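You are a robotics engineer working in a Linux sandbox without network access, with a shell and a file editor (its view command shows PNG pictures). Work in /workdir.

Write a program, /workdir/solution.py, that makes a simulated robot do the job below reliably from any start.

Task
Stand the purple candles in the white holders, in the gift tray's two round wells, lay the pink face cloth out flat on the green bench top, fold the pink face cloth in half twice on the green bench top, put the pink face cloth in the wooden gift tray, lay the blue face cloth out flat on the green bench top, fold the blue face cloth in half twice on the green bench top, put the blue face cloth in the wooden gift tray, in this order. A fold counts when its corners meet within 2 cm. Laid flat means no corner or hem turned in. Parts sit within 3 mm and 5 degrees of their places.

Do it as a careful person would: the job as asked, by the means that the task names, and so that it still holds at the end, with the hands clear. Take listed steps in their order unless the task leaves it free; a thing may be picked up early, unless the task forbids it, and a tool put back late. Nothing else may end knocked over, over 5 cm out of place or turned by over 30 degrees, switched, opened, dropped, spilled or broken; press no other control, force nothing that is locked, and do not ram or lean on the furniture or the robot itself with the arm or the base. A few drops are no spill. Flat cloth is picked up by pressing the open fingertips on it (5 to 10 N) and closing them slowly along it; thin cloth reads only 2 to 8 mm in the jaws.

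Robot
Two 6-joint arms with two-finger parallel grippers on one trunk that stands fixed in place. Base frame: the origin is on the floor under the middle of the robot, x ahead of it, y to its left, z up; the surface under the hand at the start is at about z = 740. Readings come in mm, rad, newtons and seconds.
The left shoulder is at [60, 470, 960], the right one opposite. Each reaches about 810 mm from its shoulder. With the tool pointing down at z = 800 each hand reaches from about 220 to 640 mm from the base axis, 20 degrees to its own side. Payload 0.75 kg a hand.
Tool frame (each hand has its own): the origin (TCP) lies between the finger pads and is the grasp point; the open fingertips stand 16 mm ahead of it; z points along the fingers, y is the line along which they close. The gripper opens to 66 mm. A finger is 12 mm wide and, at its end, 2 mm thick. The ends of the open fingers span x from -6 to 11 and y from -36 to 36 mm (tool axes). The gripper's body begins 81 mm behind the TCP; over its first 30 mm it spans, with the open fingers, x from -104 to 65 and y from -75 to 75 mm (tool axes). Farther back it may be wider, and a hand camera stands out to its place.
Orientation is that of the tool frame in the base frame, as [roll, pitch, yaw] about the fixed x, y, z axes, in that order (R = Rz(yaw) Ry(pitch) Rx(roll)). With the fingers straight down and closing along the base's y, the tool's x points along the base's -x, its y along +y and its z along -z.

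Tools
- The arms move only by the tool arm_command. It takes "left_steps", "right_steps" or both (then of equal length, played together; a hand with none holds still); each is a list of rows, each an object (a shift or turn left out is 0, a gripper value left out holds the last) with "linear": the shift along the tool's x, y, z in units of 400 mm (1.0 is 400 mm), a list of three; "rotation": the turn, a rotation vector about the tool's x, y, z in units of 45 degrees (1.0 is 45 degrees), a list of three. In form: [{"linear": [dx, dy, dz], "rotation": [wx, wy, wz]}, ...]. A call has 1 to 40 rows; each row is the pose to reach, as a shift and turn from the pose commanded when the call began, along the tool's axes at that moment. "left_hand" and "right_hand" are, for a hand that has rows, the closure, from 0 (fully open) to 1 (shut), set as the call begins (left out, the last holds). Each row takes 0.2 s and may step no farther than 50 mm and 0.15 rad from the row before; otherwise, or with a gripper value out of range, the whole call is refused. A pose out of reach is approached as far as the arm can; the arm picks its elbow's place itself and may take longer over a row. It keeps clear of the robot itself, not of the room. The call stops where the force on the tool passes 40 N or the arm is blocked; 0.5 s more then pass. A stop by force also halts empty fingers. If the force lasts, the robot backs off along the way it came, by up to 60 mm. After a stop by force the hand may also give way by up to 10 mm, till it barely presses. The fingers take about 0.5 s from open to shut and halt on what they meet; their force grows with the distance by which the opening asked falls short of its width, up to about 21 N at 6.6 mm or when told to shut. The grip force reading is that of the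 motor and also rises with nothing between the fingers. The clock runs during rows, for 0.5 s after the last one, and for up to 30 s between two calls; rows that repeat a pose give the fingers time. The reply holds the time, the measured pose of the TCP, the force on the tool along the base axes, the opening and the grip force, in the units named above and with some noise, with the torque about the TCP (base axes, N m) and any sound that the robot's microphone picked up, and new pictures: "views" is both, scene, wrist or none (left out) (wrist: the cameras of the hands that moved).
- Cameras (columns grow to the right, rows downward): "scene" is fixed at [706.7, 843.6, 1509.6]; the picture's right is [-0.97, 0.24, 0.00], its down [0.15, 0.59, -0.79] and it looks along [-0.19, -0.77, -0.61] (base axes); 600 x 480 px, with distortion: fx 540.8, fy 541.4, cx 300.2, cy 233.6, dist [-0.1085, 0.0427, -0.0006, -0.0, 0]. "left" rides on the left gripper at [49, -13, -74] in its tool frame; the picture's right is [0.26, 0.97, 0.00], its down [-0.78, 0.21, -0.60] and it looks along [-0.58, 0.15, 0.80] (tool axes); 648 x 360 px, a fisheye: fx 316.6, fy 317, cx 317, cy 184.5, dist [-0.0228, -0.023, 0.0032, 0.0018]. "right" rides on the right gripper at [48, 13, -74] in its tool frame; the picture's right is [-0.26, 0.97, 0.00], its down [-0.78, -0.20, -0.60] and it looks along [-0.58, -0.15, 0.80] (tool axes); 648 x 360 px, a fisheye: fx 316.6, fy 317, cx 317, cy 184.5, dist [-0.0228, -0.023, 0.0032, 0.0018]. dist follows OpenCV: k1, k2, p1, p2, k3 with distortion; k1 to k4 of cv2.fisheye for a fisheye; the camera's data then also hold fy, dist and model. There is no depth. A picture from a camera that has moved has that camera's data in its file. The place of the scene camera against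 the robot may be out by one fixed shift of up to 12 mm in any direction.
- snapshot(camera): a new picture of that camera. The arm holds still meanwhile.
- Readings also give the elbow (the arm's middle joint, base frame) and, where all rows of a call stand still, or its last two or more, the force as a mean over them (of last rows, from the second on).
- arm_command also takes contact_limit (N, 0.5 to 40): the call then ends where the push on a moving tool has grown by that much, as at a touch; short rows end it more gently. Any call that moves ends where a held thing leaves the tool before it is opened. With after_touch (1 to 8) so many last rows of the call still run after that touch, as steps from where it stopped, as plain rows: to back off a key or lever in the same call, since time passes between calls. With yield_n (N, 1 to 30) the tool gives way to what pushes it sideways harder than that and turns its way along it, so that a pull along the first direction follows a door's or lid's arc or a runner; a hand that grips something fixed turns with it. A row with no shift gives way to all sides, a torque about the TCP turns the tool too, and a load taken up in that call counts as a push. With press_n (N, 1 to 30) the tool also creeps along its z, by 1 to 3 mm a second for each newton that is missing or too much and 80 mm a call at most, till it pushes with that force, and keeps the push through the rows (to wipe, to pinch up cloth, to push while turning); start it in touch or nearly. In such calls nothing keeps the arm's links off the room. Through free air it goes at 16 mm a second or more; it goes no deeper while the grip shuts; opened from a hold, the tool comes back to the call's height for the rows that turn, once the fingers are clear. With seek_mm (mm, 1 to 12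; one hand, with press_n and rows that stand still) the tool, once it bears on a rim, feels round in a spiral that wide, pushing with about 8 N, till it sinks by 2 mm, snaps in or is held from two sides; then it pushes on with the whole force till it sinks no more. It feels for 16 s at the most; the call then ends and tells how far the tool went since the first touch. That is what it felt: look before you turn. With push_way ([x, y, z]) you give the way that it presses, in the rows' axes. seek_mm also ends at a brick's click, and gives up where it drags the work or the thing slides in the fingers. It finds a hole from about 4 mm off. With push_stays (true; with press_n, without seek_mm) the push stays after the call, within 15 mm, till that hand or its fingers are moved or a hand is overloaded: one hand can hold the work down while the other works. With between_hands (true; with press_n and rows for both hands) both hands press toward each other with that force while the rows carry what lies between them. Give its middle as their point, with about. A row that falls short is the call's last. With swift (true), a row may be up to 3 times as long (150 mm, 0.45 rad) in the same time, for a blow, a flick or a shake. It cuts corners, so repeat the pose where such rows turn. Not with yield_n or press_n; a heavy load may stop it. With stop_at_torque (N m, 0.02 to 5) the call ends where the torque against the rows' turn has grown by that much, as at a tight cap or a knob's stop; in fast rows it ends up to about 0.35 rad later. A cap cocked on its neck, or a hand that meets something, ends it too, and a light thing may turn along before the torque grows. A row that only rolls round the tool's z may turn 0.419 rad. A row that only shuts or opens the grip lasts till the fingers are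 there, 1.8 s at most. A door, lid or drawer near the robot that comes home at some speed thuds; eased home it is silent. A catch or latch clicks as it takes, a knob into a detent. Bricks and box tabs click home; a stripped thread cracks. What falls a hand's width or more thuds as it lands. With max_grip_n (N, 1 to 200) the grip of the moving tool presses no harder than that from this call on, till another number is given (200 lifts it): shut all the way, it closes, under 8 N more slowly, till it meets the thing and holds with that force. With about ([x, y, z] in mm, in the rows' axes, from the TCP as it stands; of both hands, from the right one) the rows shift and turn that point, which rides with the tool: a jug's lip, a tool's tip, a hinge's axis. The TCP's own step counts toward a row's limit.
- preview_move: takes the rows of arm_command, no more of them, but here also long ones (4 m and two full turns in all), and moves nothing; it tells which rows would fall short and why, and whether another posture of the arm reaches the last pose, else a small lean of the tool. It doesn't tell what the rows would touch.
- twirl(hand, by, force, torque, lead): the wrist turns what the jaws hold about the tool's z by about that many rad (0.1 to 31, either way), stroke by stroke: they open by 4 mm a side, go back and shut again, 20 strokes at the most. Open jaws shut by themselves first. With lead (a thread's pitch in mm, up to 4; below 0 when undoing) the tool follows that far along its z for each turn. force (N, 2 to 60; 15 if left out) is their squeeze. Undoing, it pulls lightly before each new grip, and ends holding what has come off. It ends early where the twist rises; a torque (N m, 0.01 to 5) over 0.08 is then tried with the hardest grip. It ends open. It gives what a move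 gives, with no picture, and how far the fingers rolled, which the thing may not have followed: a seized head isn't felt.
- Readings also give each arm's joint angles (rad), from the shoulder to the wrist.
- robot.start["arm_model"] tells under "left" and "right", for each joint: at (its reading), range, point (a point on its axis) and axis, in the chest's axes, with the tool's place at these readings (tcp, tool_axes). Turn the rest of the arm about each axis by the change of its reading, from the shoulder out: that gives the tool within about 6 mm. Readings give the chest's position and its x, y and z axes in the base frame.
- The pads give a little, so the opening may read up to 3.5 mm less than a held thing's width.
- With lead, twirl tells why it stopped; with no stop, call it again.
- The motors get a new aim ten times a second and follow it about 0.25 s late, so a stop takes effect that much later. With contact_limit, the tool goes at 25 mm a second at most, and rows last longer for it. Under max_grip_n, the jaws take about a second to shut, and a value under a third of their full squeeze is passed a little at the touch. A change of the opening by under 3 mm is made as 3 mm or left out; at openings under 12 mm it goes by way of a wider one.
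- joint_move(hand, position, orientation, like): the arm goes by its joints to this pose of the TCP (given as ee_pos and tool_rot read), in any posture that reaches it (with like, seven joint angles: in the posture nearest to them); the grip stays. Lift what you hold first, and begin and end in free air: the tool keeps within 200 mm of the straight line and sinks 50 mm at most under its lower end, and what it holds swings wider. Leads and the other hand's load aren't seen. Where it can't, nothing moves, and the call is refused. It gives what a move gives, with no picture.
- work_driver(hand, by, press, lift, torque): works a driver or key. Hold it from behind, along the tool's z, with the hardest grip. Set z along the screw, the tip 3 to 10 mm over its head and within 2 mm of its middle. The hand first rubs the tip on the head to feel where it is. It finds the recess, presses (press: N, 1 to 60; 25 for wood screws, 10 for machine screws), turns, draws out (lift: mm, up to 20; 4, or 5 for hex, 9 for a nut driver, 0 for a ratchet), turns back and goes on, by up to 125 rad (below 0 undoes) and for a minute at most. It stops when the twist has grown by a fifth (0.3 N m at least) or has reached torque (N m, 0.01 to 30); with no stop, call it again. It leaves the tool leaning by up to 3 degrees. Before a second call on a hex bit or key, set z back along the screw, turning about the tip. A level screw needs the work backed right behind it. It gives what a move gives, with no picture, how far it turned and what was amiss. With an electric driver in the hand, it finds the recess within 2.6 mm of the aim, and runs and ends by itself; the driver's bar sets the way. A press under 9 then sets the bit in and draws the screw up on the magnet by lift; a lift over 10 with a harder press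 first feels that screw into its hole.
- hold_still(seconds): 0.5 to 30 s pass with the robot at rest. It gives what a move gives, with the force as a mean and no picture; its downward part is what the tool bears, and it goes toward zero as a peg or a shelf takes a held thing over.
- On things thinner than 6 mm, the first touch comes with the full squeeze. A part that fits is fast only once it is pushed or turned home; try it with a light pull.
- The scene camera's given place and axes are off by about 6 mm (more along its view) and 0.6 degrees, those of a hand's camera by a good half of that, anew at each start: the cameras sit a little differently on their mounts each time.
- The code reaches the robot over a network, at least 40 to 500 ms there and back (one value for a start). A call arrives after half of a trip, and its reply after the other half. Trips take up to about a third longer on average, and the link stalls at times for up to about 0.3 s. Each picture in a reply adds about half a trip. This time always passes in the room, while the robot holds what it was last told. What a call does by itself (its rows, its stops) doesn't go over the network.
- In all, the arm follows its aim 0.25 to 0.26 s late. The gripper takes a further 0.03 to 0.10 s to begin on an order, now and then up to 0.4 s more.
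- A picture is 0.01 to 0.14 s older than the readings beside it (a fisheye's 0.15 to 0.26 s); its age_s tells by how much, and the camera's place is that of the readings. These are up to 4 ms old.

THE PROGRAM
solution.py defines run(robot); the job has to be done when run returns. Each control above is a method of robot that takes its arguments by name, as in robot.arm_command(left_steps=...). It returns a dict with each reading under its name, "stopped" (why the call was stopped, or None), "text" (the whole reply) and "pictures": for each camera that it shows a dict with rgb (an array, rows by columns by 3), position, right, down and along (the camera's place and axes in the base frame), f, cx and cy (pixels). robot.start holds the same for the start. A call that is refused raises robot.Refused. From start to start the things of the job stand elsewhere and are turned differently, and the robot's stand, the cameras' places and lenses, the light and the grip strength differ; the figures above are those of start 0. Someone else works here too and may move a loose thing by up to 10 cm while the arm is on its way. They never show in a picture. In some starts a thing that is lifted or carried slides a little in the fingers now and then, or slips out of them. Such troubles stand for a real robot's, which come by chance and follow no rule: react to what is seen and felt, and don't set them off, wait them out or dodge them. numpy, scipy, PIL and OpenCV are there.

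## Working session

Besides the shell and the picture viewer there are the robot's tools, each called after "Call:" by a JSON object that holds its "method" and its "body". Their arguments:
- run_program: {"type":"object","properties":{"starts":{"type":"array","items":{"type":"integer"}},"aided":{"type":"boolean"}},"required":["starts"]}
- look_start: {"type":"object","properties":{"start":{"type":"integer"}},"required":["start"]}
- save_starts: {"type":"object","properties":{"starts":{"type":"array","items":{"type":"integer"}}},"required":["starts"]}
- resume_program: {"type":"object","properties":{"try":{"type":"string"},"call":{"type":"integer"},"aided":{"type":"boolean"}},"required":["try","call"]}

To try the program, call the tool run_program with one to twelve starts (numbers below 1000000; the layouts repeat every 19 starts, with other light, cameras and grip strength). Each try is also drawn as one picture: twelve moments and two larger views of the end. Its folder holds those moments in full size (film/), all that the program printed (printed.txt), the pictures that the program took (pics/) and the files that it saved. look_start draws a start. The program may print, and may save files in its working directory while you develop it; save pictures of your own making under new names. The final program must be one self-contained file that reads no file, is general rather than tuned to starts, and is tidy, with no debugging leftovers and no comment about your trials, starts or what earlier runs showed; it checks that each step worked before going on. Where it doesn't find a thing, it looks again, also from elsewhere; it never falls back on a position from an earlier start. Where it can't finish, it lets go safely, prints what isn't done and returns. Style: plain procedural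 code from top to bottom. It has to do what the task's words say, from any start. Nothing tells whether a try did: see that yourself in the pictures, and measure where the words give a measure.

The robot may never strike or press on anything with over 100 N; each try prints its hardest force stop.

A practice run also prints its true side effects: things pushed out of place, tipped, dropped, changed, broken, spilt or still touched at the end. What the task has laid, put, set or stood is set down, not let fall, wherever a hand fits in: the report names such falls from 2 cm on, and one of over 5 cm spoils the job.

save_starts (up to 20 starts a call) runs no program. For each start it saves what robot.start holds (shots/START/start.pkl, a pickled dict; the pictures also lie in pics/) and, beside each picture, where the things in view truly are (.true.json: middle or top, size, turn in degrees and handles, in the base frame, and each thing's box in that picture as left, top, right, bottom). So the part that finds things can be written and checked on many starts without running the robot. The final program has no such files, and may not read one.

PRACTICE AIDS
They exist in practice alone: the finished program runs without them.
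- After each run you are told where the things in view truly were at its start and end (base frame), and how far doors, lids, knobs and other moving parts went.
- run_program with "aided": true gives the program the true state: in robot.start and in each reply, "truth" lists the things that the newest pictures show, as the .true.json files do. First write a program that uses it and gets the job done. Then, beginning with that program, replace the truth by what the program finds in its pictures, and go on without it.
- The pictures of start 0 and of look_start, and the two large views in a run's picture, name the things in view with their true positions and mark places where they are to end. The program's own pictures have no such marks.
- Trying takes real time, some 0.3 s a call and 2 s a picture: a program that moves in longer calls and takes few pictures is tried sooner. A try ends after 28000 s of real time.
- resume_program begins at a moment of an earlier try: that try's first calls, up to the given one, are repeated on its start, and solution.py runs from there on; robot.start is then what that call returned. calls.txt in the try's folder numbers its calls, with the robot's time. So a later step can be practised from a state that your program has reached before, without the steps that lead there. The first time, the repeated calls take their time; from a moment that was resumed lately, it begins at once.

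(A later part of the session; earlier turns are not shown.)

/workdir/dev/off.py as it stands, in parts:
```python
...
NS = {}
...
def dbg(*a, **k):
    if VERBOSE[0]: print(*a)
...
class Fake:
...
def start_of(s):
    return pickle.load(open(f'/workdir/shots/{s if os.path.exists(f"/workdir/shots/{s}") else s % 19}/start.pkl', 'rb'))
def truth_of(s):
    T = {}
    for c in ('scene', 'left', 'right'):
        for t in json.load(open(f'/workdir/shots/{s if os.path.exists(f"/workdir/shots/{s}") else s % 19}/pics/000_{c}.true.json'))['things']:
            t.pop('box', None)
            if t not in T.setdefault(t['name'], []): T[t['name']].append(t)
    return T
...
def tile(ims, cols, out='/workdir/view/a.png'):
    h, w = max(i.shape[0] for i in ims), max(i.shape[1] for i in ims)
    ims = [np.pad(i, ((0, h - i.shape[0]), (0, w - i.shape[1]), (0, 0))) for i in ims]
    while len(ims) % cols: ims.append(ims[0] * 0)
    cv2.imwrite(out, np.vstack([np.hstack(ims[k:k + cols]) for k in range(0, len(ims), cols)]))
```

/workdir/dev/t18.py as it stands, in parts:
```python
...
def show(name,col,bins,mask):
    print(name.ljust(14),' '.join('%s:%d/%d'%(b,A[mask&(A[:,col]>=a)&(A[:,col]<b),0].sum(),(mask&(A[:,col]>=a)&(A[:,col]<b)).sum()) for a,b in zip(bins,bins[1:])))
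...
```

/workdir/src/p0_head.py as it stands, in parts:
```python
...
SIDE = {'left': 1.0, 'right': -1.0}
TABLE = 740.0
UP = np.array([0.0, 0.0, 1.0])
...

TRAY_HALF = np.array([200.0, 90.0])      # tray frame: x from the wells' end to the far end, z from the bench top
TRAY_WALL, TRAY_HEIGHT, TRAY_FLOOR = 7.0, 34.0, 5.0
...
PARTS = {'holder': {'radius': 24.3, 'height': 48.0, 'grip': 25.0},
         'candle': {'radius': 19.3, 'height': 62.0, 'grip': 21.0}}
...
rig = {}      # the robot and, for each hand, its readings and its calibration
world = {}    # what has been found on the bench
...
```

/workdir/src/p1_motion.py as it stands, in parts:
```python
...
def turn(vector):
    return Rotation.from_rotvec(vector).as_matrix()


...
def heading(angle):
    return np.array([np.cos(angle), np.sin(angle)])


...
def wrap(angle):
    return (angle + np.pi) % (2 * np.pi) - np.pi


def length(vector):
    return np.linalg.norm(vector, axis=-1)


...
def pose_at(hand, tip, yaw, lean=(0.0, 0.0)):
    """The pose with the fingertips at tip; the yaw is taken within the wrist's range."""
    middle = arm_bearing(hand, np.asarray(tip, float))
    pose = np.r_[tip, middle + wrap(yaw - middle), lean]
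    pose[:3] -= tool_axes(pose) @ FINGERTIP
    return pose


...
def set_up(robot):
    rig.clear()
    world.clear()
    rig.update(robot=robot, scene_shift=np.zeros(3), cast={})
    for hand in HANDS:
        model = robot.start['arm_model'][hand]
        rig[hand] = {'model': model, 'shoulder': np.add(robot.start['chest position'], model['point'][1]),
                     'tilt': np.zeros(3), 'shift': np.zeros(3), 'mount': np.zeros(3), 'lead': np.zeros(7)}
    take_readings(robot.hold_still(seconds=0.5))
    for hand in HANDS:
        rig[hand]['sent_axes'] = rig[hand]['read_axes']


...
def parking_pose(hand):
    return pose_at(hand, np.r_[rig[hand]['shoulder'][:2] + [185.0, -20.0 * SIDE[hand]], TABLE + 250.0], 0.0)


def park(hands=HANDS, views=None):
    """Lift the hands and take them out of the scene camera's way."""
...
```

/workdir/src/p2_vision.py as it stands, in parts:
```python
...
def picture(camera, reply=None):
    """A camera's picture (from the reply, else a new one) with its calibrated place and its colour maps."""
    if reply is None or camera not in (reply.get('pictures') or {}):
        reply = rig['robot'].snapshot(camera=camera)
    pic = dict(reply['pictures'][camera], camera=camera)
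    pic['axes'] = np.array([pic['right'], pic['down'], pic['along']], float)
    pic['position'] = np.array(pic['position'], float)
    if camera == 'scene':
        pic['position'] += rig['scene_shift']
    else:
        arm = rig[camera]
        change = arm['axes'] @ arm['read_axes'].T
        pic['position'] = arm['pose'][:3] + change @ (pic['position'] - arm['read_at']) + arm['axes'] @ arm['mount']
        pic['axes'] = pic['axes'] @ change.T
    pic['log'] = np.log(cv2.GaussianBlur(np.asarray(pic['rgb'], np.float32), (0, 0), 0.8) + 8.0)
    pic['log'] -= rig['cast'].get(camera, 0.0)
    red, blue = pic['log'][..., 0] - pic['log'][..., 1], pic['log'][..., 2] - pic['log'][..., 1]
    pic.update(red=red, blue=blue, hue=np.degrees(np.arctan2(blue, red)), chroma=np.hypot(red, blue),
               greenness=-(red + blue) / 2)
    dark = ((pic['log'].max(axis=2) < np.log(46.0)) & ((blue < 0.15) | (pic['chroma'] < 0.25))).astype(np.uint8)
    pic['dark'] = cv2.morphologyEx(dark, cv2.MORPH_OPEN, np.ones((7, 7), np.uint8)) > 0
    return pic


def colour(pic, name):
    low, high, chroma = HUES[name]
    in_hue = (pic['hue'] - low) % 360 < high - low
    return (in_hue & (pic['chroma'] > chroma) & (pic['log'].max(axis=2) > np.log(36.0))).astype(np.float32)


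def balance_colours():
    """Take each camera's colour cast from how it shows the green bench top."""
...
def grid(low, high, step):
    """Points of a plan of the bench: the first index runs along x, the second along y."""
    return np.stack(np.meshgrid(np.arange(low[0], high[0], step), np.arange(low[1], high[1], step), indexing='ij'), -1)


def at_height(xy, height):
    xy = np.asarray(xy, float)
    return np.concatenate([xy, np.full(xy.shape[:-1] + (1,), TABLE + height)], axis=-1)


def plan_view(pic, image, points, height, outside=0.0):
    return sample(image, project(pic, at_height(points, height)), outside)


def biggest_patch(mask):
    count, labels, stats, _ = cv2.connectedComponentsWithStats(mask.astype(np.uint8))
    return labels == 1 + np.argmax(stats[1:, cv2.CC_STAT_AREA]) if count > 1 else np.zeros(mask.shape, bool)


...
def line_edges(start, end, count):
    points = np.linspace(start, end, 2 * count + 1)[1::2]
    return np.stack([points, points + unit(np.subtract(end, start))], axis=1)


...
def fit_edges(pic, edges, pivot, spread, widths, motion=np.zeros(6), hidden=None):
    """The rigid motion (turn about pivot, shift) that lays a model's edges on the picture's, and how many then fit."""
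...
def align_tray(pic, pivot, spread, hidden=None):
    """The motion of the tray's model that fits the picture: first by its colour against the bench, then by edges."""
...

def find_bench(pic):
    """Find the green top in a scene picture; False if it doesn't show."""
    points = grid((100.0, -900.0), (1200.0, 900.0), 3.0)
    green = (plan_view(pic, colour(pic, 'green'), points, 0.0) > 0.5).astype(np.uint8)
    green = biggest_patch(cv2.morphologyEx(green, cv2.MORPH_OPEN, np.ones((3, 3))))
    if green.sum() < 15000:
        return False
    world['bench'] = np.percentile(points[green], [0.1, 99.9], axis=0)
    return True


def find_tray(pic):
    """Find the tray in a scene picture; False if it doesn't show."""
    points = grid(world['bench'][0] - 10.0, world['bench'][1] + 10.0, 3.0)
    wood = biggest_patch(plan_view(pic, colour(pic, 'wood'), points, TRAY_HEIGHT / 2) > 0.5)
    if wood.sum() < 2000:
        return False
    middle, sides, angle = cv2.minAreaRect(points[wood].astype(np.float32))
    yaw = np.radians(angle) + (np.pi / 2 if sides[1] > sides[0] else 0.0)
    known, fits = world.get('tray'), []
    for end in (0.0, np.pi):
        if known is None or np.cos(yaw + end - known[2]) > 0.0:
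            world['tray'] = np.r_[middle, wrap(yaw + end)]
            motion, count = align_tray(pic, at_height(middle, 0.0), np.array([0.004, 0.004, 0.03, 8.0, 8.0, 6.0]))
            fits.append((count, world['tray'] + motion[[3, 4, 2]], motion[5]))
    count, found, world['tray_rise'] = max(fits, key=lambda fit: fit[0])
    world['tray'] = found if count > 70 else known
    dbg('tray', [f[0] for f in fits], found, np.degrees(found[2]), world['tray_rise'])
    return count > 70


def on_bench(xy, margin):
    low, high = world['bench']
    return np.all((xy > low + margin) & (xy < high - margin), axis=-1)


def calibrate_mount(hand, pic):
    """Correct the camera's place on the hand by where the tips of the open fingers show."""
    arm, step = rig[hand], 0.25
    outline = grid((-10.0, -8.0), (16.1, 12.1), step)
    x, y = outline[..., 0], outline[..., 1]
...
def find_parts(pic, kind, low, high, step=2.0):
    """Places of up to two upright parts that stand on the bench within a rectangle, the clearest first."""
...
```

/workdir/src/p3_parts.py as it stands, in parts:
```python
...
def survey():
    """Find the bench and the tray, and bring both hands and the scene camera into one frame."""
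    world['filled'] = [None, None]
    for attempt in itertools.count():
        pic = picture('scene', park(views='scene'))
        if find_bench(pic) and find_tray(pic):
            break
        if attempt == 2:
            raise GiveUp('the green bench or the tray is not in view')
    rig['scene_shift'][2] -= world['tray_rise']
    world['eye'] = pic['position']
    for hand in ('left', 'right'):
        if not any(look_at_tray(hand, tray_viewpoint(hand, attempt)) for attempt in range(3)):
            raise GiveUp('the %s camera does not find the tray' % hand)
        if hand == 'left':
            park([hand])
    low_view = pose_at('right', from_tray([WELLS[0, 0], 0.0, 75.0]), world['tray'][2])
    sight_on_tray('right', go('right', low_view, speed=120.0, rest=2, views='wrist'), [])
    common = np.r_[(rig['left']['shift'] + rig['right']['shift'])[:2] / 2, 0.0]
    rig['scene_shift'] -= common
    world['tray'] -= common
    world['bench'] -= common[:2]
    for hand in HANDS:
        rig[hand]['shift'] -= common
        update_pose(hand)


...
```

View /workdir/view/a.png

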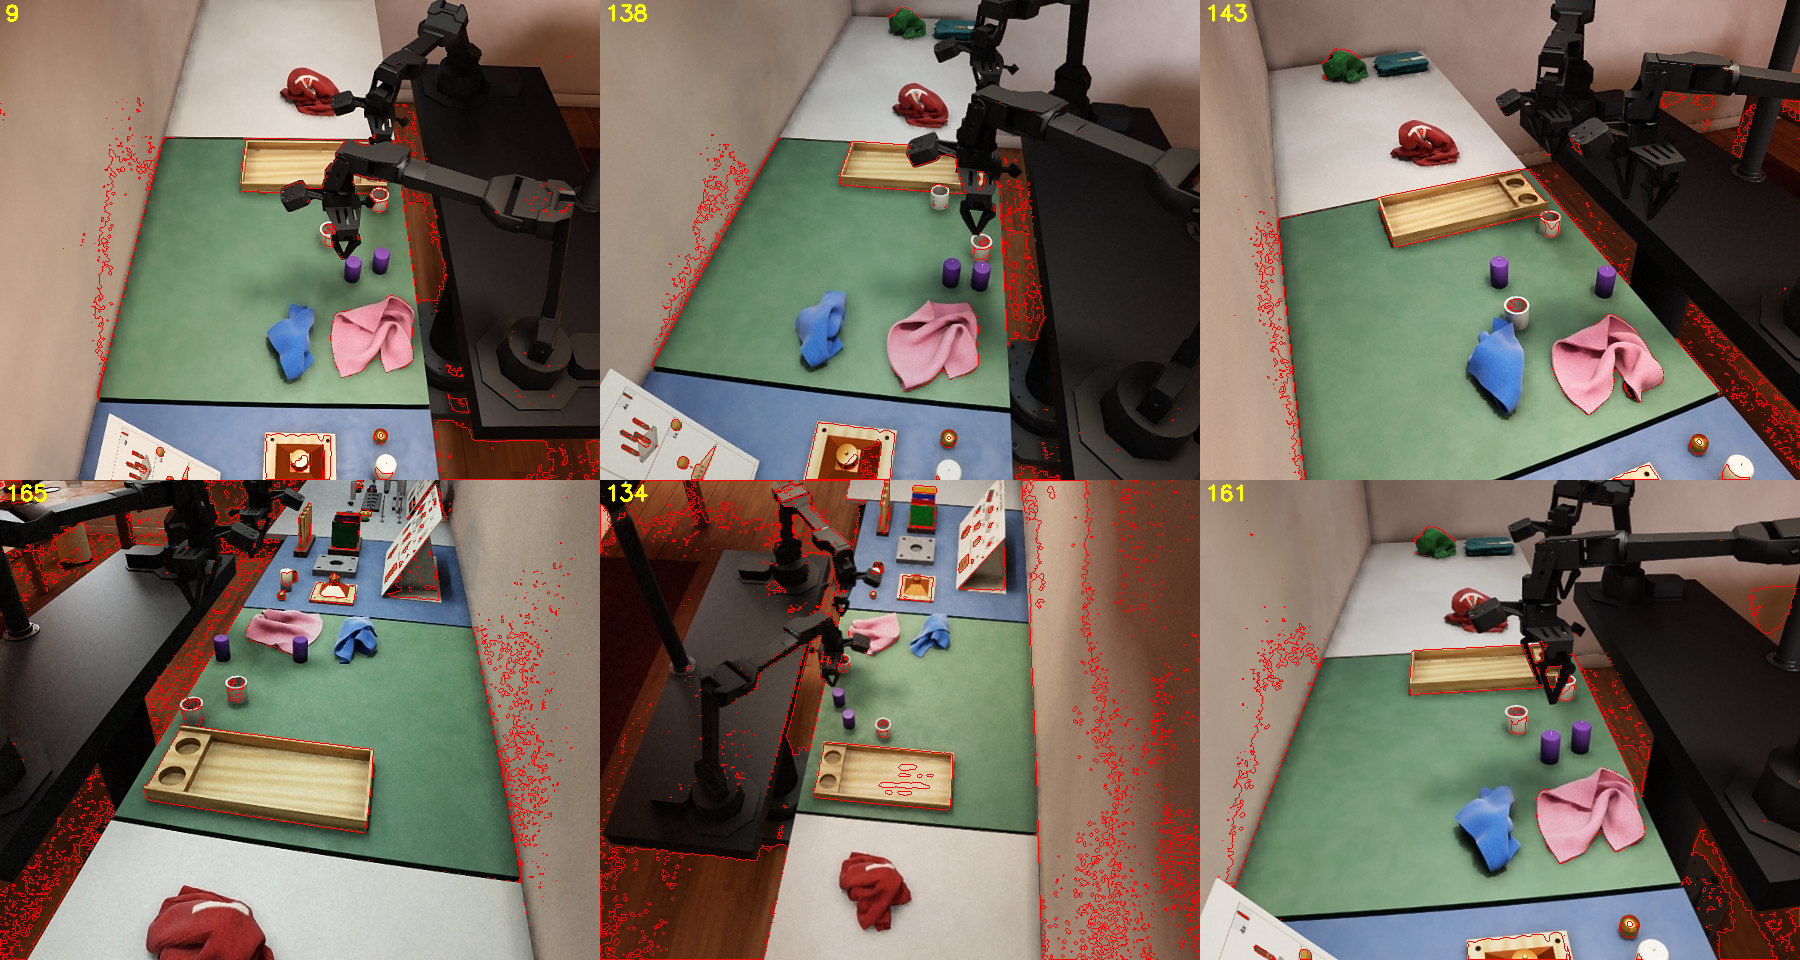

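```bash
cd /workdir; python3 - <<'EOF'
s=open('src/p2_vision.py').read()
s=s.replace("""        pic['position'] += rig['scene_shift']
""","""        pic['position'] += rig['scene_shift']
        pic['axes'] = pic['axes'] @ rig['scene_turn'].T
""")
a=s.index('def find_bench'); b=s.index('def on_bench')
s=s[:a]+'''def find_bench(pic):
    """Find the green top in a scene picture and level the camera by its edges; False if it doesn't show."""
    points = grid((100.0, -900.0), (1200.0, 900.0), 3.0)
    green = (plan_view(pic, colour(pic, 'green'), points, 0.0) > 0.5).astype(np.uint8)
    green = biggest_patch(cv2.morphologyEx(green, cv2.MORPH_OPEN, np.ones((3, 3))))
    if green.sum() < 15000:
        return False
    middle = at_height(np.percentile(points[green], [0.1, 99.9], axis=0).mean(axis=0), 0.0)
    corners = middle + np.array([[-1, -1, 0], [1, -1, 0], [1, 1, 0], [-1, 1, 0]]) * np.r_[BENCH_HALF, 0.0]
    edges = np.concatenate([line_edges(corners[k - 1], corners[k], 50) for k in range(4)])
    mask = dict(pic, log=cv2.GaussianBlur(colour(pic, 'green'), (0, 0), 1.0)[..., None] * np.ones(3), dark=pic['dark'] & False)
    motion, count = fit_edges(mask, edges, middle, np.array([0.012, 0.012, 0.03, 30.0, 30.0, 20.0]), (20, 12, 7, 4, 3))
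    dbg('bench', count, np.degrees(motion[:3]), motion[3:])
    if count < 60:
        return False
    levelling = turn(-motion[:3] * [1, 1, 0])
    rig['scene_turn'] = levelling @ rig['scene_turn']
    offset = pic['position'] - middle - motion[3:]
    rig['scene_shift'] = rig['scene_shift'] + UP * (TABLE + (levelling @ offset)[2] - pic['position'][2])
    world['bench'] = (pic['position'] - levelling @ offset)[:2] + [-BENCH_HALF, BENCH_HALF]
    return True


def find_tray(pic):
    """Find the tray in a scene picture; False if it doesn't show."""
    points = grid(*world['bench'], 3.0)
    wood = cv2.blur(plan_view(pic, colour(pic, 'wood'), points, TRAY_HEIGHT / 2), (5, 5)) > 0.3
    wood = biggest_patch(cv2.morphologyEx(wood.astype(np.uint8), cv2.MORPH_OPEN, np.ones((21, 21))))
    known, guesses, fits = world.get('tray'), [], []
    if wood.sum() > 2000:
        middle, sides, angle = cv2.minAreaRect(points[wood].astype(np.float32))
        yaw = np.radians(angle) + (np.pi / 2 if sides[1] > sides[0] else 0.0)
        guesses = [np.r_[middle, wrap(yaw + end)] for end in (0.0, np.pi)]
    if known is not None:
        guesses = [known] + [guess for guess in guesses if np.cos(guess[2] - known[2]) > 0.0]
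    for guess in guesses:
        world['tray'] = guess
        motion, count = align_tray(pic, at_height(guess[:2], 0.0), np.array([0.003, 0.003, 0.03, 8.0, 8.0, 0.5]))
        fits.append((count, guess + motion[[3, 4, 2]]))
    count, found = max(fits, key=lambda fit: fit[0], default=(0, None))
    world['tray'] = found if count > 70 else known
    dbg('tray', [f[0] for f in fits], found)
    return count > 70


'''+s[b:]
open('src/p2_vision.py','w').write(s)
s=open('src/p1_motion.py').read()
s=s.replace("scene_shift=np.zeros(3), cast={})","scene_shift=np.zeros(3), scene_turn=np.eye(3), cast={})")
s=s.replace("""    return pose_at(hand, np.r_[rig[hand]['shoulder'][:2] + [185.0, -20.0 * SIDE[hand]], TABLE + 250.0], 0.0)""",
"""    \"\"\"Turned in along the stand, where the arm hides nothing of the bench.\"\"\"
    yaw = -1.25 * SIDE[hand]
    return pose_at(hand, at_height(rig[hand]['shoulder'][:2] + 200.0 * heading(yaw), 250.0), yaw)""")
open('src/p1_motion.py','w').write(s)
s=open('src/p0_head.py').read()
s=s.replace("TRAY_HALF =","BENCH_HALF = np.array([340.0, 410.0])\nTRAY_HALF =")
open('src/p0_head.py','w').write(s)
s=open('src/p3_parts.py').read()
s=s.replace("""        pic = picture('scene', park(views='scene'))
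        if find_bench(pic) and find_tray(pic):
            break""","""        reply = park(views='scene')
        if find_bench(picture('scene', reply)) and find_tray(picture('scene', reply)):
            break""")
s=s.replace("""    rig['scene_shift'][2] -= world['tray_rise']
    world['eye'] = pic['position']
""","""    world['eye'] = picture('scene', reply)['position']
""")
s=s.replace("""    world['filled'] = [None, None]
    for attempt""","""    world['filled'] = [None, None]
    balance_colours()
    for attempt""")
open('src/p3_parts.py','w').write(s)
EOF
cd dev; cat > t27.py <<'EOF'
from off import *
from multiprocessing import Pool
cv2.setNumThreads(1)
def one(s):
    st=start_of(s); T=truth_of(s); set_up(Fake(st)); world['filled']=[None,None]
    balance_colours()
    log=[]; NS['dbg']=lambda *a: log.append(a)
    pic=picture('scene',st); yc=T['green bench top'][0]['top'][1]
    if not find_bench(pic): return s,'no bench',log
    pic=picture('scene',st)
    ok=find_tray(pic)
    b=world['bench'][0]-[259,yc-410]
    if not ok: return s,'no tray',b,log
    e=world['tray']-[494,yc-285,0]; e[2]=np.degrees(e[2])
    rig['scene_shift'][:2]-=e[:2]; pic=picture('scene',st); world['tray'][:2]-=e[:2]; world['bench']-=e[:2]
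    out=[]
    for kind in PARTS:
        tr=[np.array(t['centre'][:2]) for k,v in T.items() if kind in k.split()[-1] for t in v if 'centre' in t and ('purple' in k or 'white' in k)]
        f=find_parts(pic,kind,*world['bench'])
        out.append([int(min(length(p-t) for t in tr)) for p in f])
    return s,log[1][1],e.round(1),log[0][1:],(b-e[:2]).round(),out,rig['scene_shift']
if __name__=='__main__':
    S=sorted(int(d) for d in os.listdir('../shots'))
    with Pool(2) as p: R=p.map(one,S)
    for r in R:
        bad=len(r)<6 or np.abs(r[2][:2]).max()>25 or abs(r[2][2])>2 or np.abs(r[4]).max()>8 or any(len(o)<2 or max(o)>10 for o in r[5])
        if bad: print(*r)
    G=[r for r in R if len(r)>=6]
    print('tray err sd',np.std([r[2][:2] for r in G],axis=0),'bench-tray',np.mean([r[4] for r in G],axis=0),np.std([r[4] for r in G],axis=0),'parts',np.percentile([x for r in G for o in r[5] for x in o],[50,90,99]))
    print('shift',np.mean([r[6] for r in G],axis=0),np.std([r[6] for r in G],axis=0), 'counts',np.percentile([r[3][0] for r in G],[0,10,50]))
EOF
OMP_NUM_THREADS=1 OPENBLAS_NUM_THREADS=1 python3 t27.py
```

```text
0 [89, 128] [-6.4 31.8 -0.1] (116, array([-0.05, -0.32, -0.26]), array([ 3.02, 35.03, 29.52])) [-5. -3.] [[2, 5], [2, 8]] [  6.44 -31.78 -29.5 ]
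1 [90, 158] [11.7 33.5  0.3] (121, array([-0.01, -0.18, -0.13]), array([ 6.31, 28.03, 20.87])) [-6. -6.] [[9, 0], [5, 2]] [-11.71 -33.53 -21.29]
4 [194, 128] [13.1 -9.1 -0. ] (157, array([ 0.87, -0.1 , -0.24]), array([ 11.34, -48.44,  31.88])) [-1. -9.] [[5, 7], [3, 3]] [-13.09   9.07 -19.27]
5 no tray [ 13.26 -36.2 ] [('bench', 159, array([ 0.59,  0.06, -0.26]), array([  5.51, -29.19,  35.68])), ('tray', [57, 68], array([ 440.52, -316.67,    0.  ]))]
9 no tray [-9.75 31.2 ] [('bench', 126, array([-0.41, -0.43, -0.29]), array([-3.37, 34.07, 37.29])), ('tray', [41, 49], array([ 545.95, -165.93,   -3.15]))]
10 [73, 138] [ 15.  -13.7  -0.8] (144, array([0.21, 1.06, 0.01]), array([  4.8 , -24.15,  29.61])) [-8. -6.] [[4, 12], [9, 8]] [-15.05  13.71 -25.78]
11 [102, 166] [ 7.6 29.7  0.3] (125, array([0.  , 0.39, 0.01]), array([ 5.89, 26.53, 22.52])) [-6. -4.] [[4, 5], [5, 8]] [ -7.57 -29.73 -21.92]
12 [102, 160] [ 2.  27.3  0.2] (129, array([-0.16, -0.13, -0.16]), array([-4.89, 28.05, 20.92])) [-5. -5.] [[4, 7], [6, 2]] [ -2.01 -27.33 -18.28]
13 no tray [  0.68 -18.81] [('bench', 146, array([-0.09, -0.21,  0.82]), array([ -0.68, -19.32,  31.24])), ('tray', [53, 48], array([ 447.74, -305.49,    0.01]))]
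14 [102, 162] [ 6.6 32.1  0.6] (138, array([-0.24, -0.19,  0.27]), array([-2.55, 20.79, 15.83])) [-7. -5.] [[3, 7], [6, 5]] [ -6.58 -32.13 -12.25]
15 [113, 180] [  7.1 -20.    0.3] (160, array([0.22, 0.26, 0.22]), array([  0.39, -26.4 ,  20.32])) [-5. -8.] [[4, 10], [12, 4]] [ -7.07  20.   -16.19]
16 [105, 193] [  1.3 -16.3   0.7] (151, array([0.49, 0.43, 0.68]), array([  3.77, -27.82,  20.34])) [-5. -8.] [[6, 8], [8, 11]] [ -1.26  16.26 -12.15]
17 [76, 120] [ 5.6 -9.2  0.1] (149, array([-0.22,  0.13,  0.51]), array([ -4.77, -16.99,  28.5 ])) [-11.  -5.] [[10, 6], [11, 11]] [ -5.6    9.15 -30.98]
20 [133, 165] [-5.8 -4.  -0.1] (118, array([-1.49, -0.5 , -0.35]), array([-17.9 ,   0.17,  22.66])) [-6. 34.] [[0, 7], [5, 10]] [  5.84   4.05 -41.44]
35 [91, 143] [13.3 28.8  0.2] (97, array([ 0.37, -0.22,  0.28]), array([ 5.89, 20.86, 25.02])) [-8. -2.] [[2, 1], [4, 5]] [-13.25 -28.76 -30.45]
36 [103, 119] [20.6 29.9  0.4] (120, array([-1.55,  1.3 , -0.04]), array([11.28, 26.86, 17.85])) [ 3. -7.] [[15, 11], [16, 14]] [-20.65 -29.91   5.49]
100 [74, 161] [ 14.5 -23.6  -0.8] (146, array([ 1.04,  0.89, -0.41]), array([  9.32, -31.75,  45.88])) [ -1. -10.] [[1, 9], [11, 8]] [-14.45  23.62 -29.07]
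103 [100, 183] [  5.2 -15.7   0.6] (145, array([0.82, 0.27, 0.48]), array([  5.21, -28.03,  25.03])) [-5. -9.] [[10, 10], [10, 3]] [ -5.18  15.7  -13.42]
104 [101, 190] [ 13.8 -16.3  -0.1] (156, array([ 0.6 ,  0.01, -0.09]), array([  2.91, -30.49,  23.14])) [-1. -9.] [[6, 4], [5, 2]] [-13.81  16.34 -14.67]
106 [87, 145] [ 15.2 -27.3  -0.3] (156, array([ 0.28,  0.24, -0.04]), array([ -2.81, -26.64,  36.01])) [-5. -8.] [[5, 6], [8, 9]] [-15.2   27.28 -32.55]
107 [109, 189] [ -1.4 -29.1   0.7] (159, array([0.41, 0.29, 0.58]), array([  4.13, -38.29,  31.36])) [-6. -8.] [[9, 7], [7, 9]] [  1.36  29.14 -22.76]
108 [85, 151] [ 11.5 -15.5   0.3] (158, array([ 0.14, -0.67,  0.2 ]), array([  0.98, -26.75,  27.06])) [-8. -8.] [[7, 9], [17, 15]] [-11.5   15.46 -26.82]
109 [86, 158] [  1.  -17.    0.4] (147, array([-0.26, -0.  ,  0.45]), array([-2.6 , -9.88,  6.97])) [-6. -8.] [[11, 6], [9, 10]] [ -0.97  16.96 -12.22]
110 [91, 185] [ 18.4 -31.6  -0.1] (161, array([ 0.44,  0.73, -0.16]), array([  8.13, -39.62,  31.5 ])) [-2. -9.] [[5, 8], [3, 8]] [-18.36  31.61 -24.63]
111 [164, 109] [ 10.  -11.8   0.4] (148, array([0.12, 0.2 , 0.31]), array([ -1.83, -16.46,  11.38])) [-4. -8.] [[5, 7], [9, 11]] [-9.96 11.79 -9.86]
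112 [119, 190] [ 14.4 -17.3  -0.2] (154, array([-0.44, -0.25, -0.34]), array([  7.92, -10.38,  10.58])) [-0. -9.] [[9, 6], [11, 10]] [-14.37  17.32 -17.6 ]
115 [83, 162] [  5.5 -11.6  -0.4] (147, array([-0.03,  0.58,  0.04]), array([  5.65, -22.25,  31.82])) [-8. -7.] [[11, 3], [3, 3]] [ -5.51  11.55 -30.94]
117 [96, 189] [  7.3 -22.3   0.1] (153, array([0.52, 0.37, 0.04]), array([  5.49, -33.17,  28.88])) [-4. -9.] [[10, 10], [10, 2]] [ -7.27  22.29 -21.34]
119 [140, 88] [ 12.8 -26.1  -0.6] (144, array([-0.23, -0.08, -0.17]), array([  3.94, -27.61,  45.33])) [-7. -6.] [[7, 2], [10, 9]] [-12.81  26.11 -47.75]
122 [190, 92] [ 4.1 -9.2  0.8] (154, array([-0.04, -0.09,  0.73]), array([  1.16, -19.78,  17.19])) [-6. -7.] [[11, 11], [12, 7]] [ -4.11   9.21 -17.91]
123 [77, 134] [ 0.8 -7.7  0.1] (151, array([ 0.44, -0.54,  0.45]), array([ -2.22, -21.36,  31.14])) [-10.  -5.] [[4, 8], [10, 10]] [ -0.85   7.67 -26.89]
127 [166, 95] [ -2.7 -15.1   1.1] (151, array([0.83, 0.72, 1.04]), array([  0.85, -23.78,  24.33])) [-9. -7.] [[8, 10], [16, 16]] [  2.72  15.08 -13.98]
129 [179, 120] [ 2.4 12.9 -0. ] (131, array([-1.68, -0.26, -0.39]), array([ 1.98, -3.26, 31.32])) [-7. 34.] [[2, 6], [4, 11]] [ -2.38 -12.93 -55.06]
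130 [83, 177] [  4.1 -16.1  -0.6] (146, array([ 0.62,  0.56, -0.29]), array([  9.1 , -25.58,  35.69])) [-3. -9.] [[1, 6], [7, 8]] [ -4.15  16.06 -27.83]
131 [174, 103] [  4.7 -16.1  -0.1] (164, array([ 0.07,  0.22, -0.19]), array([  3.37, -18.38,  14.  ])) [-2. -9.] [[10, 5], [8, 10]] [ -4.67  16.09 -12.3 ]
134 [79, 147] [  9.6 -35.8  -0.5] (132, array([0.47, 0.57, 0.29]), array([  3.42, -29.55,  39.33])) [-5. -9.] [[3], [3, 4]] [ -9.61  35.8  -29.91]
135 [95, 199] [  7.1 -22.3  -0. ] (164, array([ 0.52, -0.31, -0.2 ]), array([  4.72, -38.76,  28.81])) [-3. -9.] [[5, 9], [7, 5]] [ -7.11  22.34 -19.46]
136 [92, 173] [13.6 -8.5 -0.3] (147, array([ 0.33,  0.03, -0.26]), array([  7.22, -28.63,  22.43])) [ -4. -10.] [[12, 11], [12, 3]] [-13.64   8.53 -17.6 ]
137 [162, 92] [ 2.1 13.4  0.3] (125, array([ 0.04, -0.45,  0.45]), array([ 1.52, 17.2 , 24.29])) [-9. -2.] [[2, 4], [4, 3]] [ -2.14 -13.36 -25.4 ]
138 [88, 83] [ -12.6   25.9 -180. ] (137, array([-0.74, -0.13, -0.55]), array([-8.25, 39.83, 32.86])) [-2. -4.] [[6, 1], [8, 8]] [ 12.57 -25.9  -21.73]
140 no tray [  3.49 -21.71] [('bench', 159, array([ 0.23,  0.36, -0.18]), array([  4.9 , -29.18,  35.69])), ('tray', [57, 42], array([ 435.68, -305.31,   -0.  ]))]
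142 [99, 199] [  7.8 -17.    0.2] (155, array([0.57, 0.35, 0.13]), array([  8.62, -26.29,  25.63])) [-4. -9.] [[6, 7], [6, 8]] [ -7.83  16.98 -17.2 ]
145 [108, 178] [ 8.3 -0.5  0.5] (154, array([0.44, 0.33, 0.39]), array([ -0.8 , -27.08,  23.82])) [-5. -8.] [[11, 7], [7, 11]] [ -8.29   0.55 -17.94]
148 [89, 185] [ 15.7 -14.   -0.1] (157, array([ 0.7 ,  0.01, -0.24]), array([  5.22, -31.72,  28.99])) [-2. -9.] [[4, 9], [7, 13]] [-15.68  13.99 -19.52]
149 [159, 100] [  4.8 -16.3  -0.3] (158, array([-0.43,  0.01, -0.43]), array([ 1.2 , -7.85,  8.93])) [ -1. -10.] [[4, 7], [10, 11]] [ -4.78  16.31 -14.86]
150 [107, 164] [-3.1 19.7  0.4] (129, array([-2.24, -0.52,  0.16]), array([ 4.01,  7.26, 29.52])) [-10.  35.] [[7, 8], [10, 11]] [  3.07 -19.75 -58.34]
151 [98, 158] [11.9 32.2  0.5] (129, array([-0.19, -0.08,  0.06]), array([ 6.24, 30.71, 22.07])) [-6. -5.] [[4, 7], [7, 4]] [-11.88 -32.17 -19.34]
152 [80, 143] [  7.3 -12.8  -0. ] (153, array([ 1.27, -0.11,  0.15]), array([ -1.91, -26.48,  28.29])) [-5. -7.] [[4, 9], [7, 12]] [ -7.34  12.84 -12.78]
153 [175, 83] [ -0.7 -21.4   0.8] (148, array([0.69, 0.22, 1.04]), array([  0.52, -18.4 ,  21.32])) [-8. -6.] [[16, 6], [7, 8]] [  0.66  21.39 -12.47]
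155 [93, 173] [-2.7 -5.8  0.3] (155, array([0.46, 0.95, 0.29]), array([  0.15, -20.53,  15.71])) [-5. -9.] [[10, 11], [8, 2]] [  2.74   5.76 -11.78]
156 [107, 176] [ 13.1 -22.6  -0. ] (152, array([ 0.49,  0.34, -0.13]), array([ -1.14, -26.64,  23.99])) [-3. -9.] [[4, 7], [4, 6]] [-13.13  22.65 -15.94]
157 [110, 152] [ 6.1 22.   0. ] (137, array([-2.25, -0.29, -0.12]), array([ 7.59,  1.91, 28.92])) [-8. 34.] [[3, 4], [7, 9]] [ -6.08 -21.97 -70.15]
159 [199, 125] [ 10.9 -14.2  -0.1] (165, array([ 0.19,  0.47, -0.31]), array([ 11.15, -26.25,  20.11])) [ 0. -9.] [[4, 7], [7, 4]] [-10.92  14.16 -15.8 ]
161 [84, 77] [  -1.8   15.6 -178.6] (130, array([-0.28, -0.15, -0.03]), array([-0.46, 35.49, 21.63])) [-1. -3.] [[6], [6, 8]] [  1.8  -15.63 -17.21]
162 [122, 200] [  7.1 -22.4   0.1] (158, array([ 0.67, -0.58,  0.05]), array([  5.77, -27.15,  20.52])) [-3. -8.] [[12, 5], [8, 10]] [ -7.1  22.4 -10.1]
163 [112, 161] [10.1 36.2  0.1] (146, array([-0.72, -0.43,  0.39]), array([-0.87, 39.58, 36.33])) [-7. -3.] [[4, 5], [7, 7]] [-10.11 -36.16 -26.97]
164 [84, 148] [ 5.9 27.9  0.3] (140, array([-0.35,  0.18,  0.07]), array([ 1.51, 30.82, 24.24])) [-6. -5.] [[7, 5], [6, 4]] [ -5.93 -27.87 -18.89]
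165 [196, 117] [ 6.6 -7.5  0.5] (147, array([0.45, 0.27, 0.46]), array([  3.15, -28.49,  18.75])) [-4. -8.] [[7, 8], [15, 9]] [ -6.6    7.51 -11.34]
166 [79, 156] [  6.6 -17.5   0.4] (131, array([0.42, 0.1 , 0.33]), array([ -2.18, -25.45,  20.1 ])) [-5. -8.] [[11, 5], [9, 10]] [ -6.56  17.54 -14.19]
168 [188, 105] [12.7 -6.4  0.2] (157, array([0.26, 0.7 , 0.22]), array([  3.18, -30.98,  23.81])) [-3. -9.] [[6, 7], [11, 11]] [-12.69   6.41 -19.41]
169 [98, 159] [  5.3 -21.2   0.2] (174, array([ 0.21, -0.1 ,  0.07]), array([ -9.22, -23.03,  24.29])) [-5. -8.] [[11, 7], [13, 11]] [ -5.35  21.16 -20.09]
170 [119, 168] [-5.4 25.   0. ] (110, array([-2.3 , -0.27, -0.65]), array([ 1.4 ,  3.96, 31.44])) [-6. 33.] [[4, 2], [8, 11]] [  5.41 -25.04 -60.71]
171 [171, 87] [  8.8 -22.3   0.3] (154, array([0.66, 0.48, 0.31]), array([  3.2 , -33.91,  37.54])) [-6. -9.] [[7, 11], [7, 14]] [ -8.8   22.33 -26.31]
172 [79, 129] [ 3.8 -6.9 -0.2] (145, array([0.26, 0.14, 0.34]), array([  0.81, -22.34,  31.85])) [-9. -6.] [[5, 12], [4, 7]] [ -3.81   6.89 -28.76]
173 [125, 172] [ -7.2 -21.    0.8] (157, array([ 0.57, -0.14,  0.77]), array([ -3.27, -25.17,  24.98])) [-7. -7.] [[8, 12], [9, 9]] [  7.19  21.02 -14.73]
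175 [85, 133] [ 2.6 26.5  0. ] (103, array([ 0.35, -0.82,  0.06]), array([ 2.21, 20.58, 26.57])) [-7. -1.] [[1, 2], [3, 1]] [ -2.56 -26.5  -31.97]
176 [77, 138] [ -1.8 -17.8   0.5] (150, array([-0.19,  0.  ,  0.31]), array([-12.27, -22.29,  25.22])) [-8. -8.] [[10, 6], [11, 8]] [  1.82  17.85 -28.48]
tray err sd [ 7.86 19.65] bench-tray [-5.22 -4.21] [2.44 9.37] parts [ 7. 11. 16.]
shift [ -4.32   1.83 -22.58] [ 7.86 19.65 11.29] counts [ 97.  117.4 147. ]
```

```bash
cd /workdir/dev; cat > t29.py <<'EOF'
from off import *
S=sorted(int(d) for d in os.listdir('../shots')); R={1:[],-1:[]}
for s in S:
    st=start_of(s); T=truth_of(s); set_up(Fake(st)); balance_colours(); pic=picture('scene',st); yc=T['green bench top'][0]['top'][1]
    g=colour(pic,'green'); out=[]
    for P in (grid((235,yc+20),(300,yc+200),1.),grid((900,yc-300),(1000,yc+300),1.)):
        v=plan_view(pic,g,P,0.,np.nan); out.append(np.nanmedian(v.sum(axis=0)))
    for P in (grid((720,yc-480),(900,yc-380),1.),grid((720,yc+380),(900,yc+480),1.)):
        v=plan_view(pic,g,P,0.,np.nan); out.append(np.nanmedian(v.sum(axis=1)))
    R[int(np.sign(pic['position'][1]))].append([300-out[0],900+out[1],-380-out[2],380+out[3]])
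for k in R: print(k,len(R[k]),np.nanmedian(R[k],axis=0),np.nanstd(R[k],axis=0))
ims=[]
for s in (150,170,157,110):
    st=start_of(s); set_up(Fake(st)); balance_colours(); pic=picture('scene',st); im=pic['rgb'][:,:,::-1].copy(); m=colour(pic,'green')>0
    cs,_=cv2.findContours(m.astype(np.uint8),cv2.RETR_LIST,cv2.CHAIN_APPROX_NONE); cv2.drawContours(im,cs,-1,(0,0,255),1); ims.append(im)
tile(ims,2)
EOF
python3 t29.py 2>&1 | grep -v Warn
```

```text
  v=plan_view(pic,g,P,0.,np.nan); out.append(np.nanmedian(v.sum(axis=1)))
1 33 [ 253.47  951.31 -434.31  416.94] [ 9.04  6.54 14.04  7.56]
-1 66 [ 257.22  948.72 -419.98  434.91] [15.21  9.45  7.89 16.03]
```

View /workdir/view/a.png

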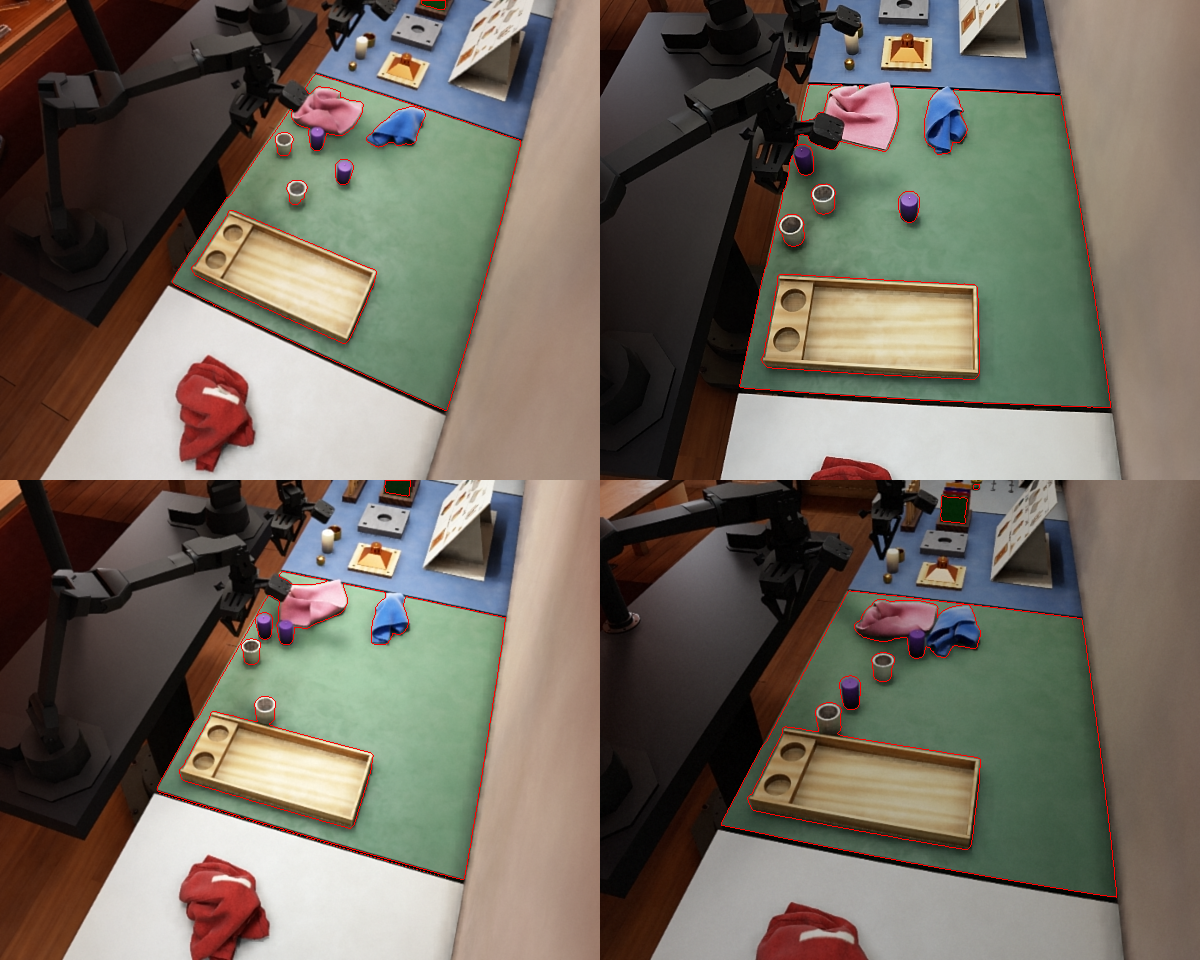

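```bash
cd /workdir/dev; python3 - <<'EOF'
from off import *
import collections
S=sorted(int(d) for d in os.listdir('../shots')); C=collections.defaultdict(list)
for s in S:
    T=truth_of(s); b=T['green bench top'][0]; t=[t for t in T['wooden gift tray'] if 'centre' in t][0]
    C[str((b['top'],b['size'],b['yaw'],t['centre'],t['size'],t['yaw']))].append(s)
for k,v in C.items(): print(k,v)
for s in (150,170,110):
    T=truth_of(s); print(s,[(k,v[0].get('centre',v[0].get('top'))) for k,v in T.items()][:12])
EOF
```

```text
([599.0, -5.0, 740.0], [820.0, 680.0], -90.0, [494.0, -290.0, 757.0], [180.0, 400.0, 34.0], -90.0) [0, 1, 3, 5, 6, 7, 11, 13, 14, 15, 17, 18, 20, 36, 100, 101, 102, 106, 108, 109, 110, 112, 113, 114, 115, 117, 119, 120, 121, 125, 127, 128, 129, 131, 132, 133, 134, 136, 138, 139, 140, 144, 146, 147, 148, 150, 151, 152, 153, 155, 157, 158, 159, 163, 165, 166, 167, 169, 170, 171, 172, 174, 176]
([599.0, 95.0, 740.0], [820.0, 680.0], -90.0, [494.0, -190.0, 757.0], [180.0, 400.0, 34.0], -90.0) [2, 4, 8, 9, 16, 35, 103, 104, 111, 116, 118, 122, 123, 130, 135, 137, 141, 142, 149, 154, 156, 160, 161, 168, 173, 175]
([599.0, 45.0, 740.0], [820.0, 680.0], -90.0, [494.0, -240.0, 757.0], [180.0, 400.0, 34.0], -90.0) [10, 105, 124, 143, 162]
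([599.0, -55.0, 740.0], [820.0, 680.0], -90.0, [494.0, -340.0, 757.0], [180.0, 400.0, 34.0], -90.0) [12, 107, 126, 145, 164]
150 [('white votive holder', [315.0, 69.0, 764.0]), ('purple votive candle', [393.0, 123.0, 774.0]), ('pink face cloth', [355.0, 257.0, 759.0]), ('green bench top', [599.0, -5.0, 740.0]), ('wooden gift tray', [526.0, -290.0, 745.0]), ('blue face cloth', [594.0, 289.0, 766.0]), ('lantern knob', [359.0, 490.0, 754.0]), ('cream pillar candle', [359.0, 565.0, 778.0]), ('lantern roof', [519.0, 555.0, 776.0])]
170 [('white votive holder', [300.0, -83.0, 764.0]), ('purple votive candle', [295.0, 112.0, 774.0]), ('pink face cloth', [397.0, 306.0, 757.0]), ('green bench top', [599.0, -5.0, 740.0]), ('wooden gift tray', [526.0, -290.0, 745.0]), ('blue face cloth', [627.0, 282.0, 768.0]), ('lantern knob', [359.0, 490.0, 754.0])]
110 [('white votive holder', [373.0, -147.0, 764.0]), ('purple votive candle', [509.0, 150.0, 774.0]), ('pink face cloth', [421.0, 273.0, 757.0]), ('green bench top', [599.0, -5.0, 740.0]), ('wooden gift tray', [526.0, -290.0, 745.0]), ('blue face cloth', [600.0, 259.0, 765.0]), ('lantern knob', [359.0, 490.0, 754.0]), ('cream pillar candle', [359.0, 565.0, 778.0]), ('lantern roof', [519.0, 555.0, 776.0])]
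```

```bash
cd /workdir/dev; sed -i 's/BENCH_HALF = np.array(\[340.0, 410.0\])/BENCH_HALF = np.array([350.0, 425.0])/' ../src/p0_head.py; python3 - <<'EOF'
s=open('t27.py').read()
s=s.replace("b=world['bench'][0]-[259,yc-410]","b=world['bench'].mean(axis=0)-[599,yc]")
s=s.replace("np.abs(r[2][:2]).max()>25 or abs(r[2][2])>2 or np.abs(r[4]).max()>8 or any(len(o)<2 or max(o)>10 for o in r[5])","np.abs(r[2][:2]).max()>30 or abs(r[2][2])>2 or np.abs(r[4]).max()>12 or any(max(o)>13 for o in r[5])")
s=s.replace("if bad: print(*r)","if bad: print(str(r).replace('array','').replace('  ',' ')[:170])")
open('t27.py','w').write(s)
EOF
OMP_NUM_THREADS=1 OPENBLAS_NUM_THREADS=1 python3 t27.py | tail -25
```

```text
(5, [78, 87], ([-67.6,  1.7, -0.5]), (164, ([ 0.06, -0.08, -0.36]), ([ 2.33, -0.87, 1.43])), ([75., 1.]), [[72, 71], [11, 73]], ([67.59, -1.67, -0.52]))
(9, 'no tray', ([-13.72, -7.48]), [('bench', 128, ([ 0.09, -0.71, -0.13]), ([-1.53, 5.36, 4.21])), ('tray', [51, 40], ([ 544.25, -212.58,  -3.09]))])
(13, [64, 78], ([-71.6,  3.2,  0.7]), (153, ([-0.5 , -0.35, 0.73]), ([-2.96, 0.67, -0.44])), ([68., 5.]), [[67, 67], [65, 65]], ([71.6 , -3.21, -5.47]))
(114, [120, 129], ([-15.3, -30.7, -0.3]), (145, ([ 0.16, -0.02, -0.42]), ([ 0.9 , -14.56, -17.56])), ([1., 4.]), [[5, 2], [4, 3]], ([15.28, 30.71, 14.66]))
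(121, [137, 173], ([-11.8, -21.6,  0.1]), (142, ([-0.32, -0.55, -0.22]), ([-1.76, 7.98, 3.37])), ([4., 4.]), [[2, 4], [1, 36]], ([11.85, 21.62, 3.13]))
(138, [94, 88], ([ -6.1, -11.8, -180. ]), (141, ([-0.48, -0.3 , -0.45]), ([-2.98, 13.02, 8.85])), ([-5., 4.]), [[7, 8], [7, 7]], ([ 6.15, 11.84, -0.68]))
(140, [99, 90], ([-70.8,  4. , -0.3]), (163, ([-0.14, 0.28, -0.23]), ([ 2.9 , -6.93, 7.58])), ([71., 2.]), [[72, 70], [70, 71]], ([70.77, -3.96, -8.84]))
tray err sd [13.16 10.72] bench-tray [4.01 3.16] [12.26  1.09] parts [ 3.  7. 71.]
shift [6.13 1.63 0.01] [13.16 10.72  5.86] counts [101.  125.4 155. ]
```

```bash
cd /workdir; sed -i 's/world\[.tray.\] = found if count > 70 else known/world['"'"'tray'"'"'] = found if count > 90 else known/; s/    return count > 70/    return count > 90/' src/p2_vision.py; cat > dev/mv.py <<'EOF'
"""mv.py RUNPREFIX: when the tray or the seated parts moved, and force stops"""
import json,glob,sys,re,numpy as np
for run in sorted(glob.glob(f'/workdir/runs/{sys.argv[1]}*')):
    txt=open(run+'/dbg.txt').read(); m=re.search(r'\[(\d+) \d+s\] CANDLES DONE',txt); n0=int(m.group(1)) if m else 10**6
    L=[json.loads(l) for l in open(run+'/log.jsonl')]; last={}
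    for n,e in enumerate(L):
        hs=[h for h in ('left','right') if h+'_steps' in e['kw']]
        def where(): return ' '.join('%s %d,%d,%d W%.0f'%(h[0],*e[h+'_ee_pos'][:2],e[h+'_ee_pos'][2]-740,e[h+'_width']) for h in hs)+(' P' if 'press_n' in e['kw'] else '')+' rows %s'%e['kw'].get(hs[0]+'_steps') if hs else ''
        if 'passed its limit' in (e.get('stopped') or ''): print(run[-7:],n,'FORCE',e['stopped'][11:32],where())
        if n<n0: continue
        for t in e.get('truth') or []:
            if 'centre' in t and ('tray' in t['name'] or 'votive' in t['name']):
                c=np.array(t['centre'],float); key=(t['name'].split()[-1], 0 if 'tray' in t['name'] else int(c[1]>L[n0]['world']['tray'][1]) if 'world' in L[n0] else 0)
                if key in last and np.abs(c-last[key]).max()>1.6 and 'candle' not in key: print(run[-7:],n,key,c-last[key],'tilt',t.get('tilt'),where())
                if key not in last or np.abs(c-last[key]).max()>1.6: last[key]=c
EOF
python3 dev/mv.py 031
```

```text
start21 268 FORCE row 1 (left hand): th l 263,188,17 W3 r 311,-27,17 W4 P rows 4
start23 232 FORCE row 3 (right hand): t r 351,36,21 W23 P rows 3
start23 295 FORCE row 1 (left hand): th l 362,303,20 W33 r 313,92,22 W4 P rows 4
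start23 329 FORCE row 2 (left hand): th l 370,183,21 W21 P rows 3
start23 330 FORCE row 4 (left hand): th l 373,182,20 W15 P rows 4
start23 423 FORCE row 1 (left hand): th l 347,187,18 W7 P rows 4
start23 564 FORCE row 4 (left hand): th l 539,6,89 W30 rows 5
start27 166 FORCE row 4 (left hand): th l 555,31,168 W30 rows 5
start27 179 FORCE row 3 (left hand): th l 496,19,174 W30 rows 6
start27 187 FORCE row 3 (left hand): th l 509,16,156 W30 rows 4
start27 242 FORCE row 2 (left hand): th l 360,186,24 W32 P rows 3
start27 263 FORCE row 1 (right hand): t r 385,27,19 W9 P rows 4
start27 331 FORCE row 3 (left hand): th l 315,183,24 W22 P rows 3
start27 450 FORCE row 3 (right hand): t r 371,60,22 W23 P rows 3
start27 529 ('holder', 0) [ 0. -2.  0.] tilt 0 r 472,-161,171 W6 rows 17
start27 529 ('holder', 1) [ 0. -2.  0.] tilt 0 r 472,-161,171 W6 rows 17
start27 617 ('tray', 0) [ 0. -2.  0.] tilt 0 r 346,20,20 W22 P rows 3
start27 619 ('holder', 0) [ 0. -3.  0.] tilt 0 r 433,-169,163 W8 rows 18
start27 619 ('holder', 1) [-1. -3.  0.] tilt 0 r 433,-169,163 W8 rows 18
start28 229 FORCE row 5 (left hand): th l 543,25,130 W30 rows 5
start28 455 FORCE row 4 (left hand): th l 507,30,134 W30 rows 5
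start28 501 FORCE row 4 (left hand): th l 458,-25,143 W30 rows 5
start28 509 FORCE row 5 (left hand): th l 461,-30,108 W30 rows 5
start28 627 FORCE row 5 (left hand): th l 424,-74,114 W30 rows 5
start28 628 FORCE row 3 (left hand): th l 424,-65,111 W30 rows 21
start29 136 FORCE row 5 (left hand): th l 353,286,21 W40 r 283,117,18 W40 rows 5
```

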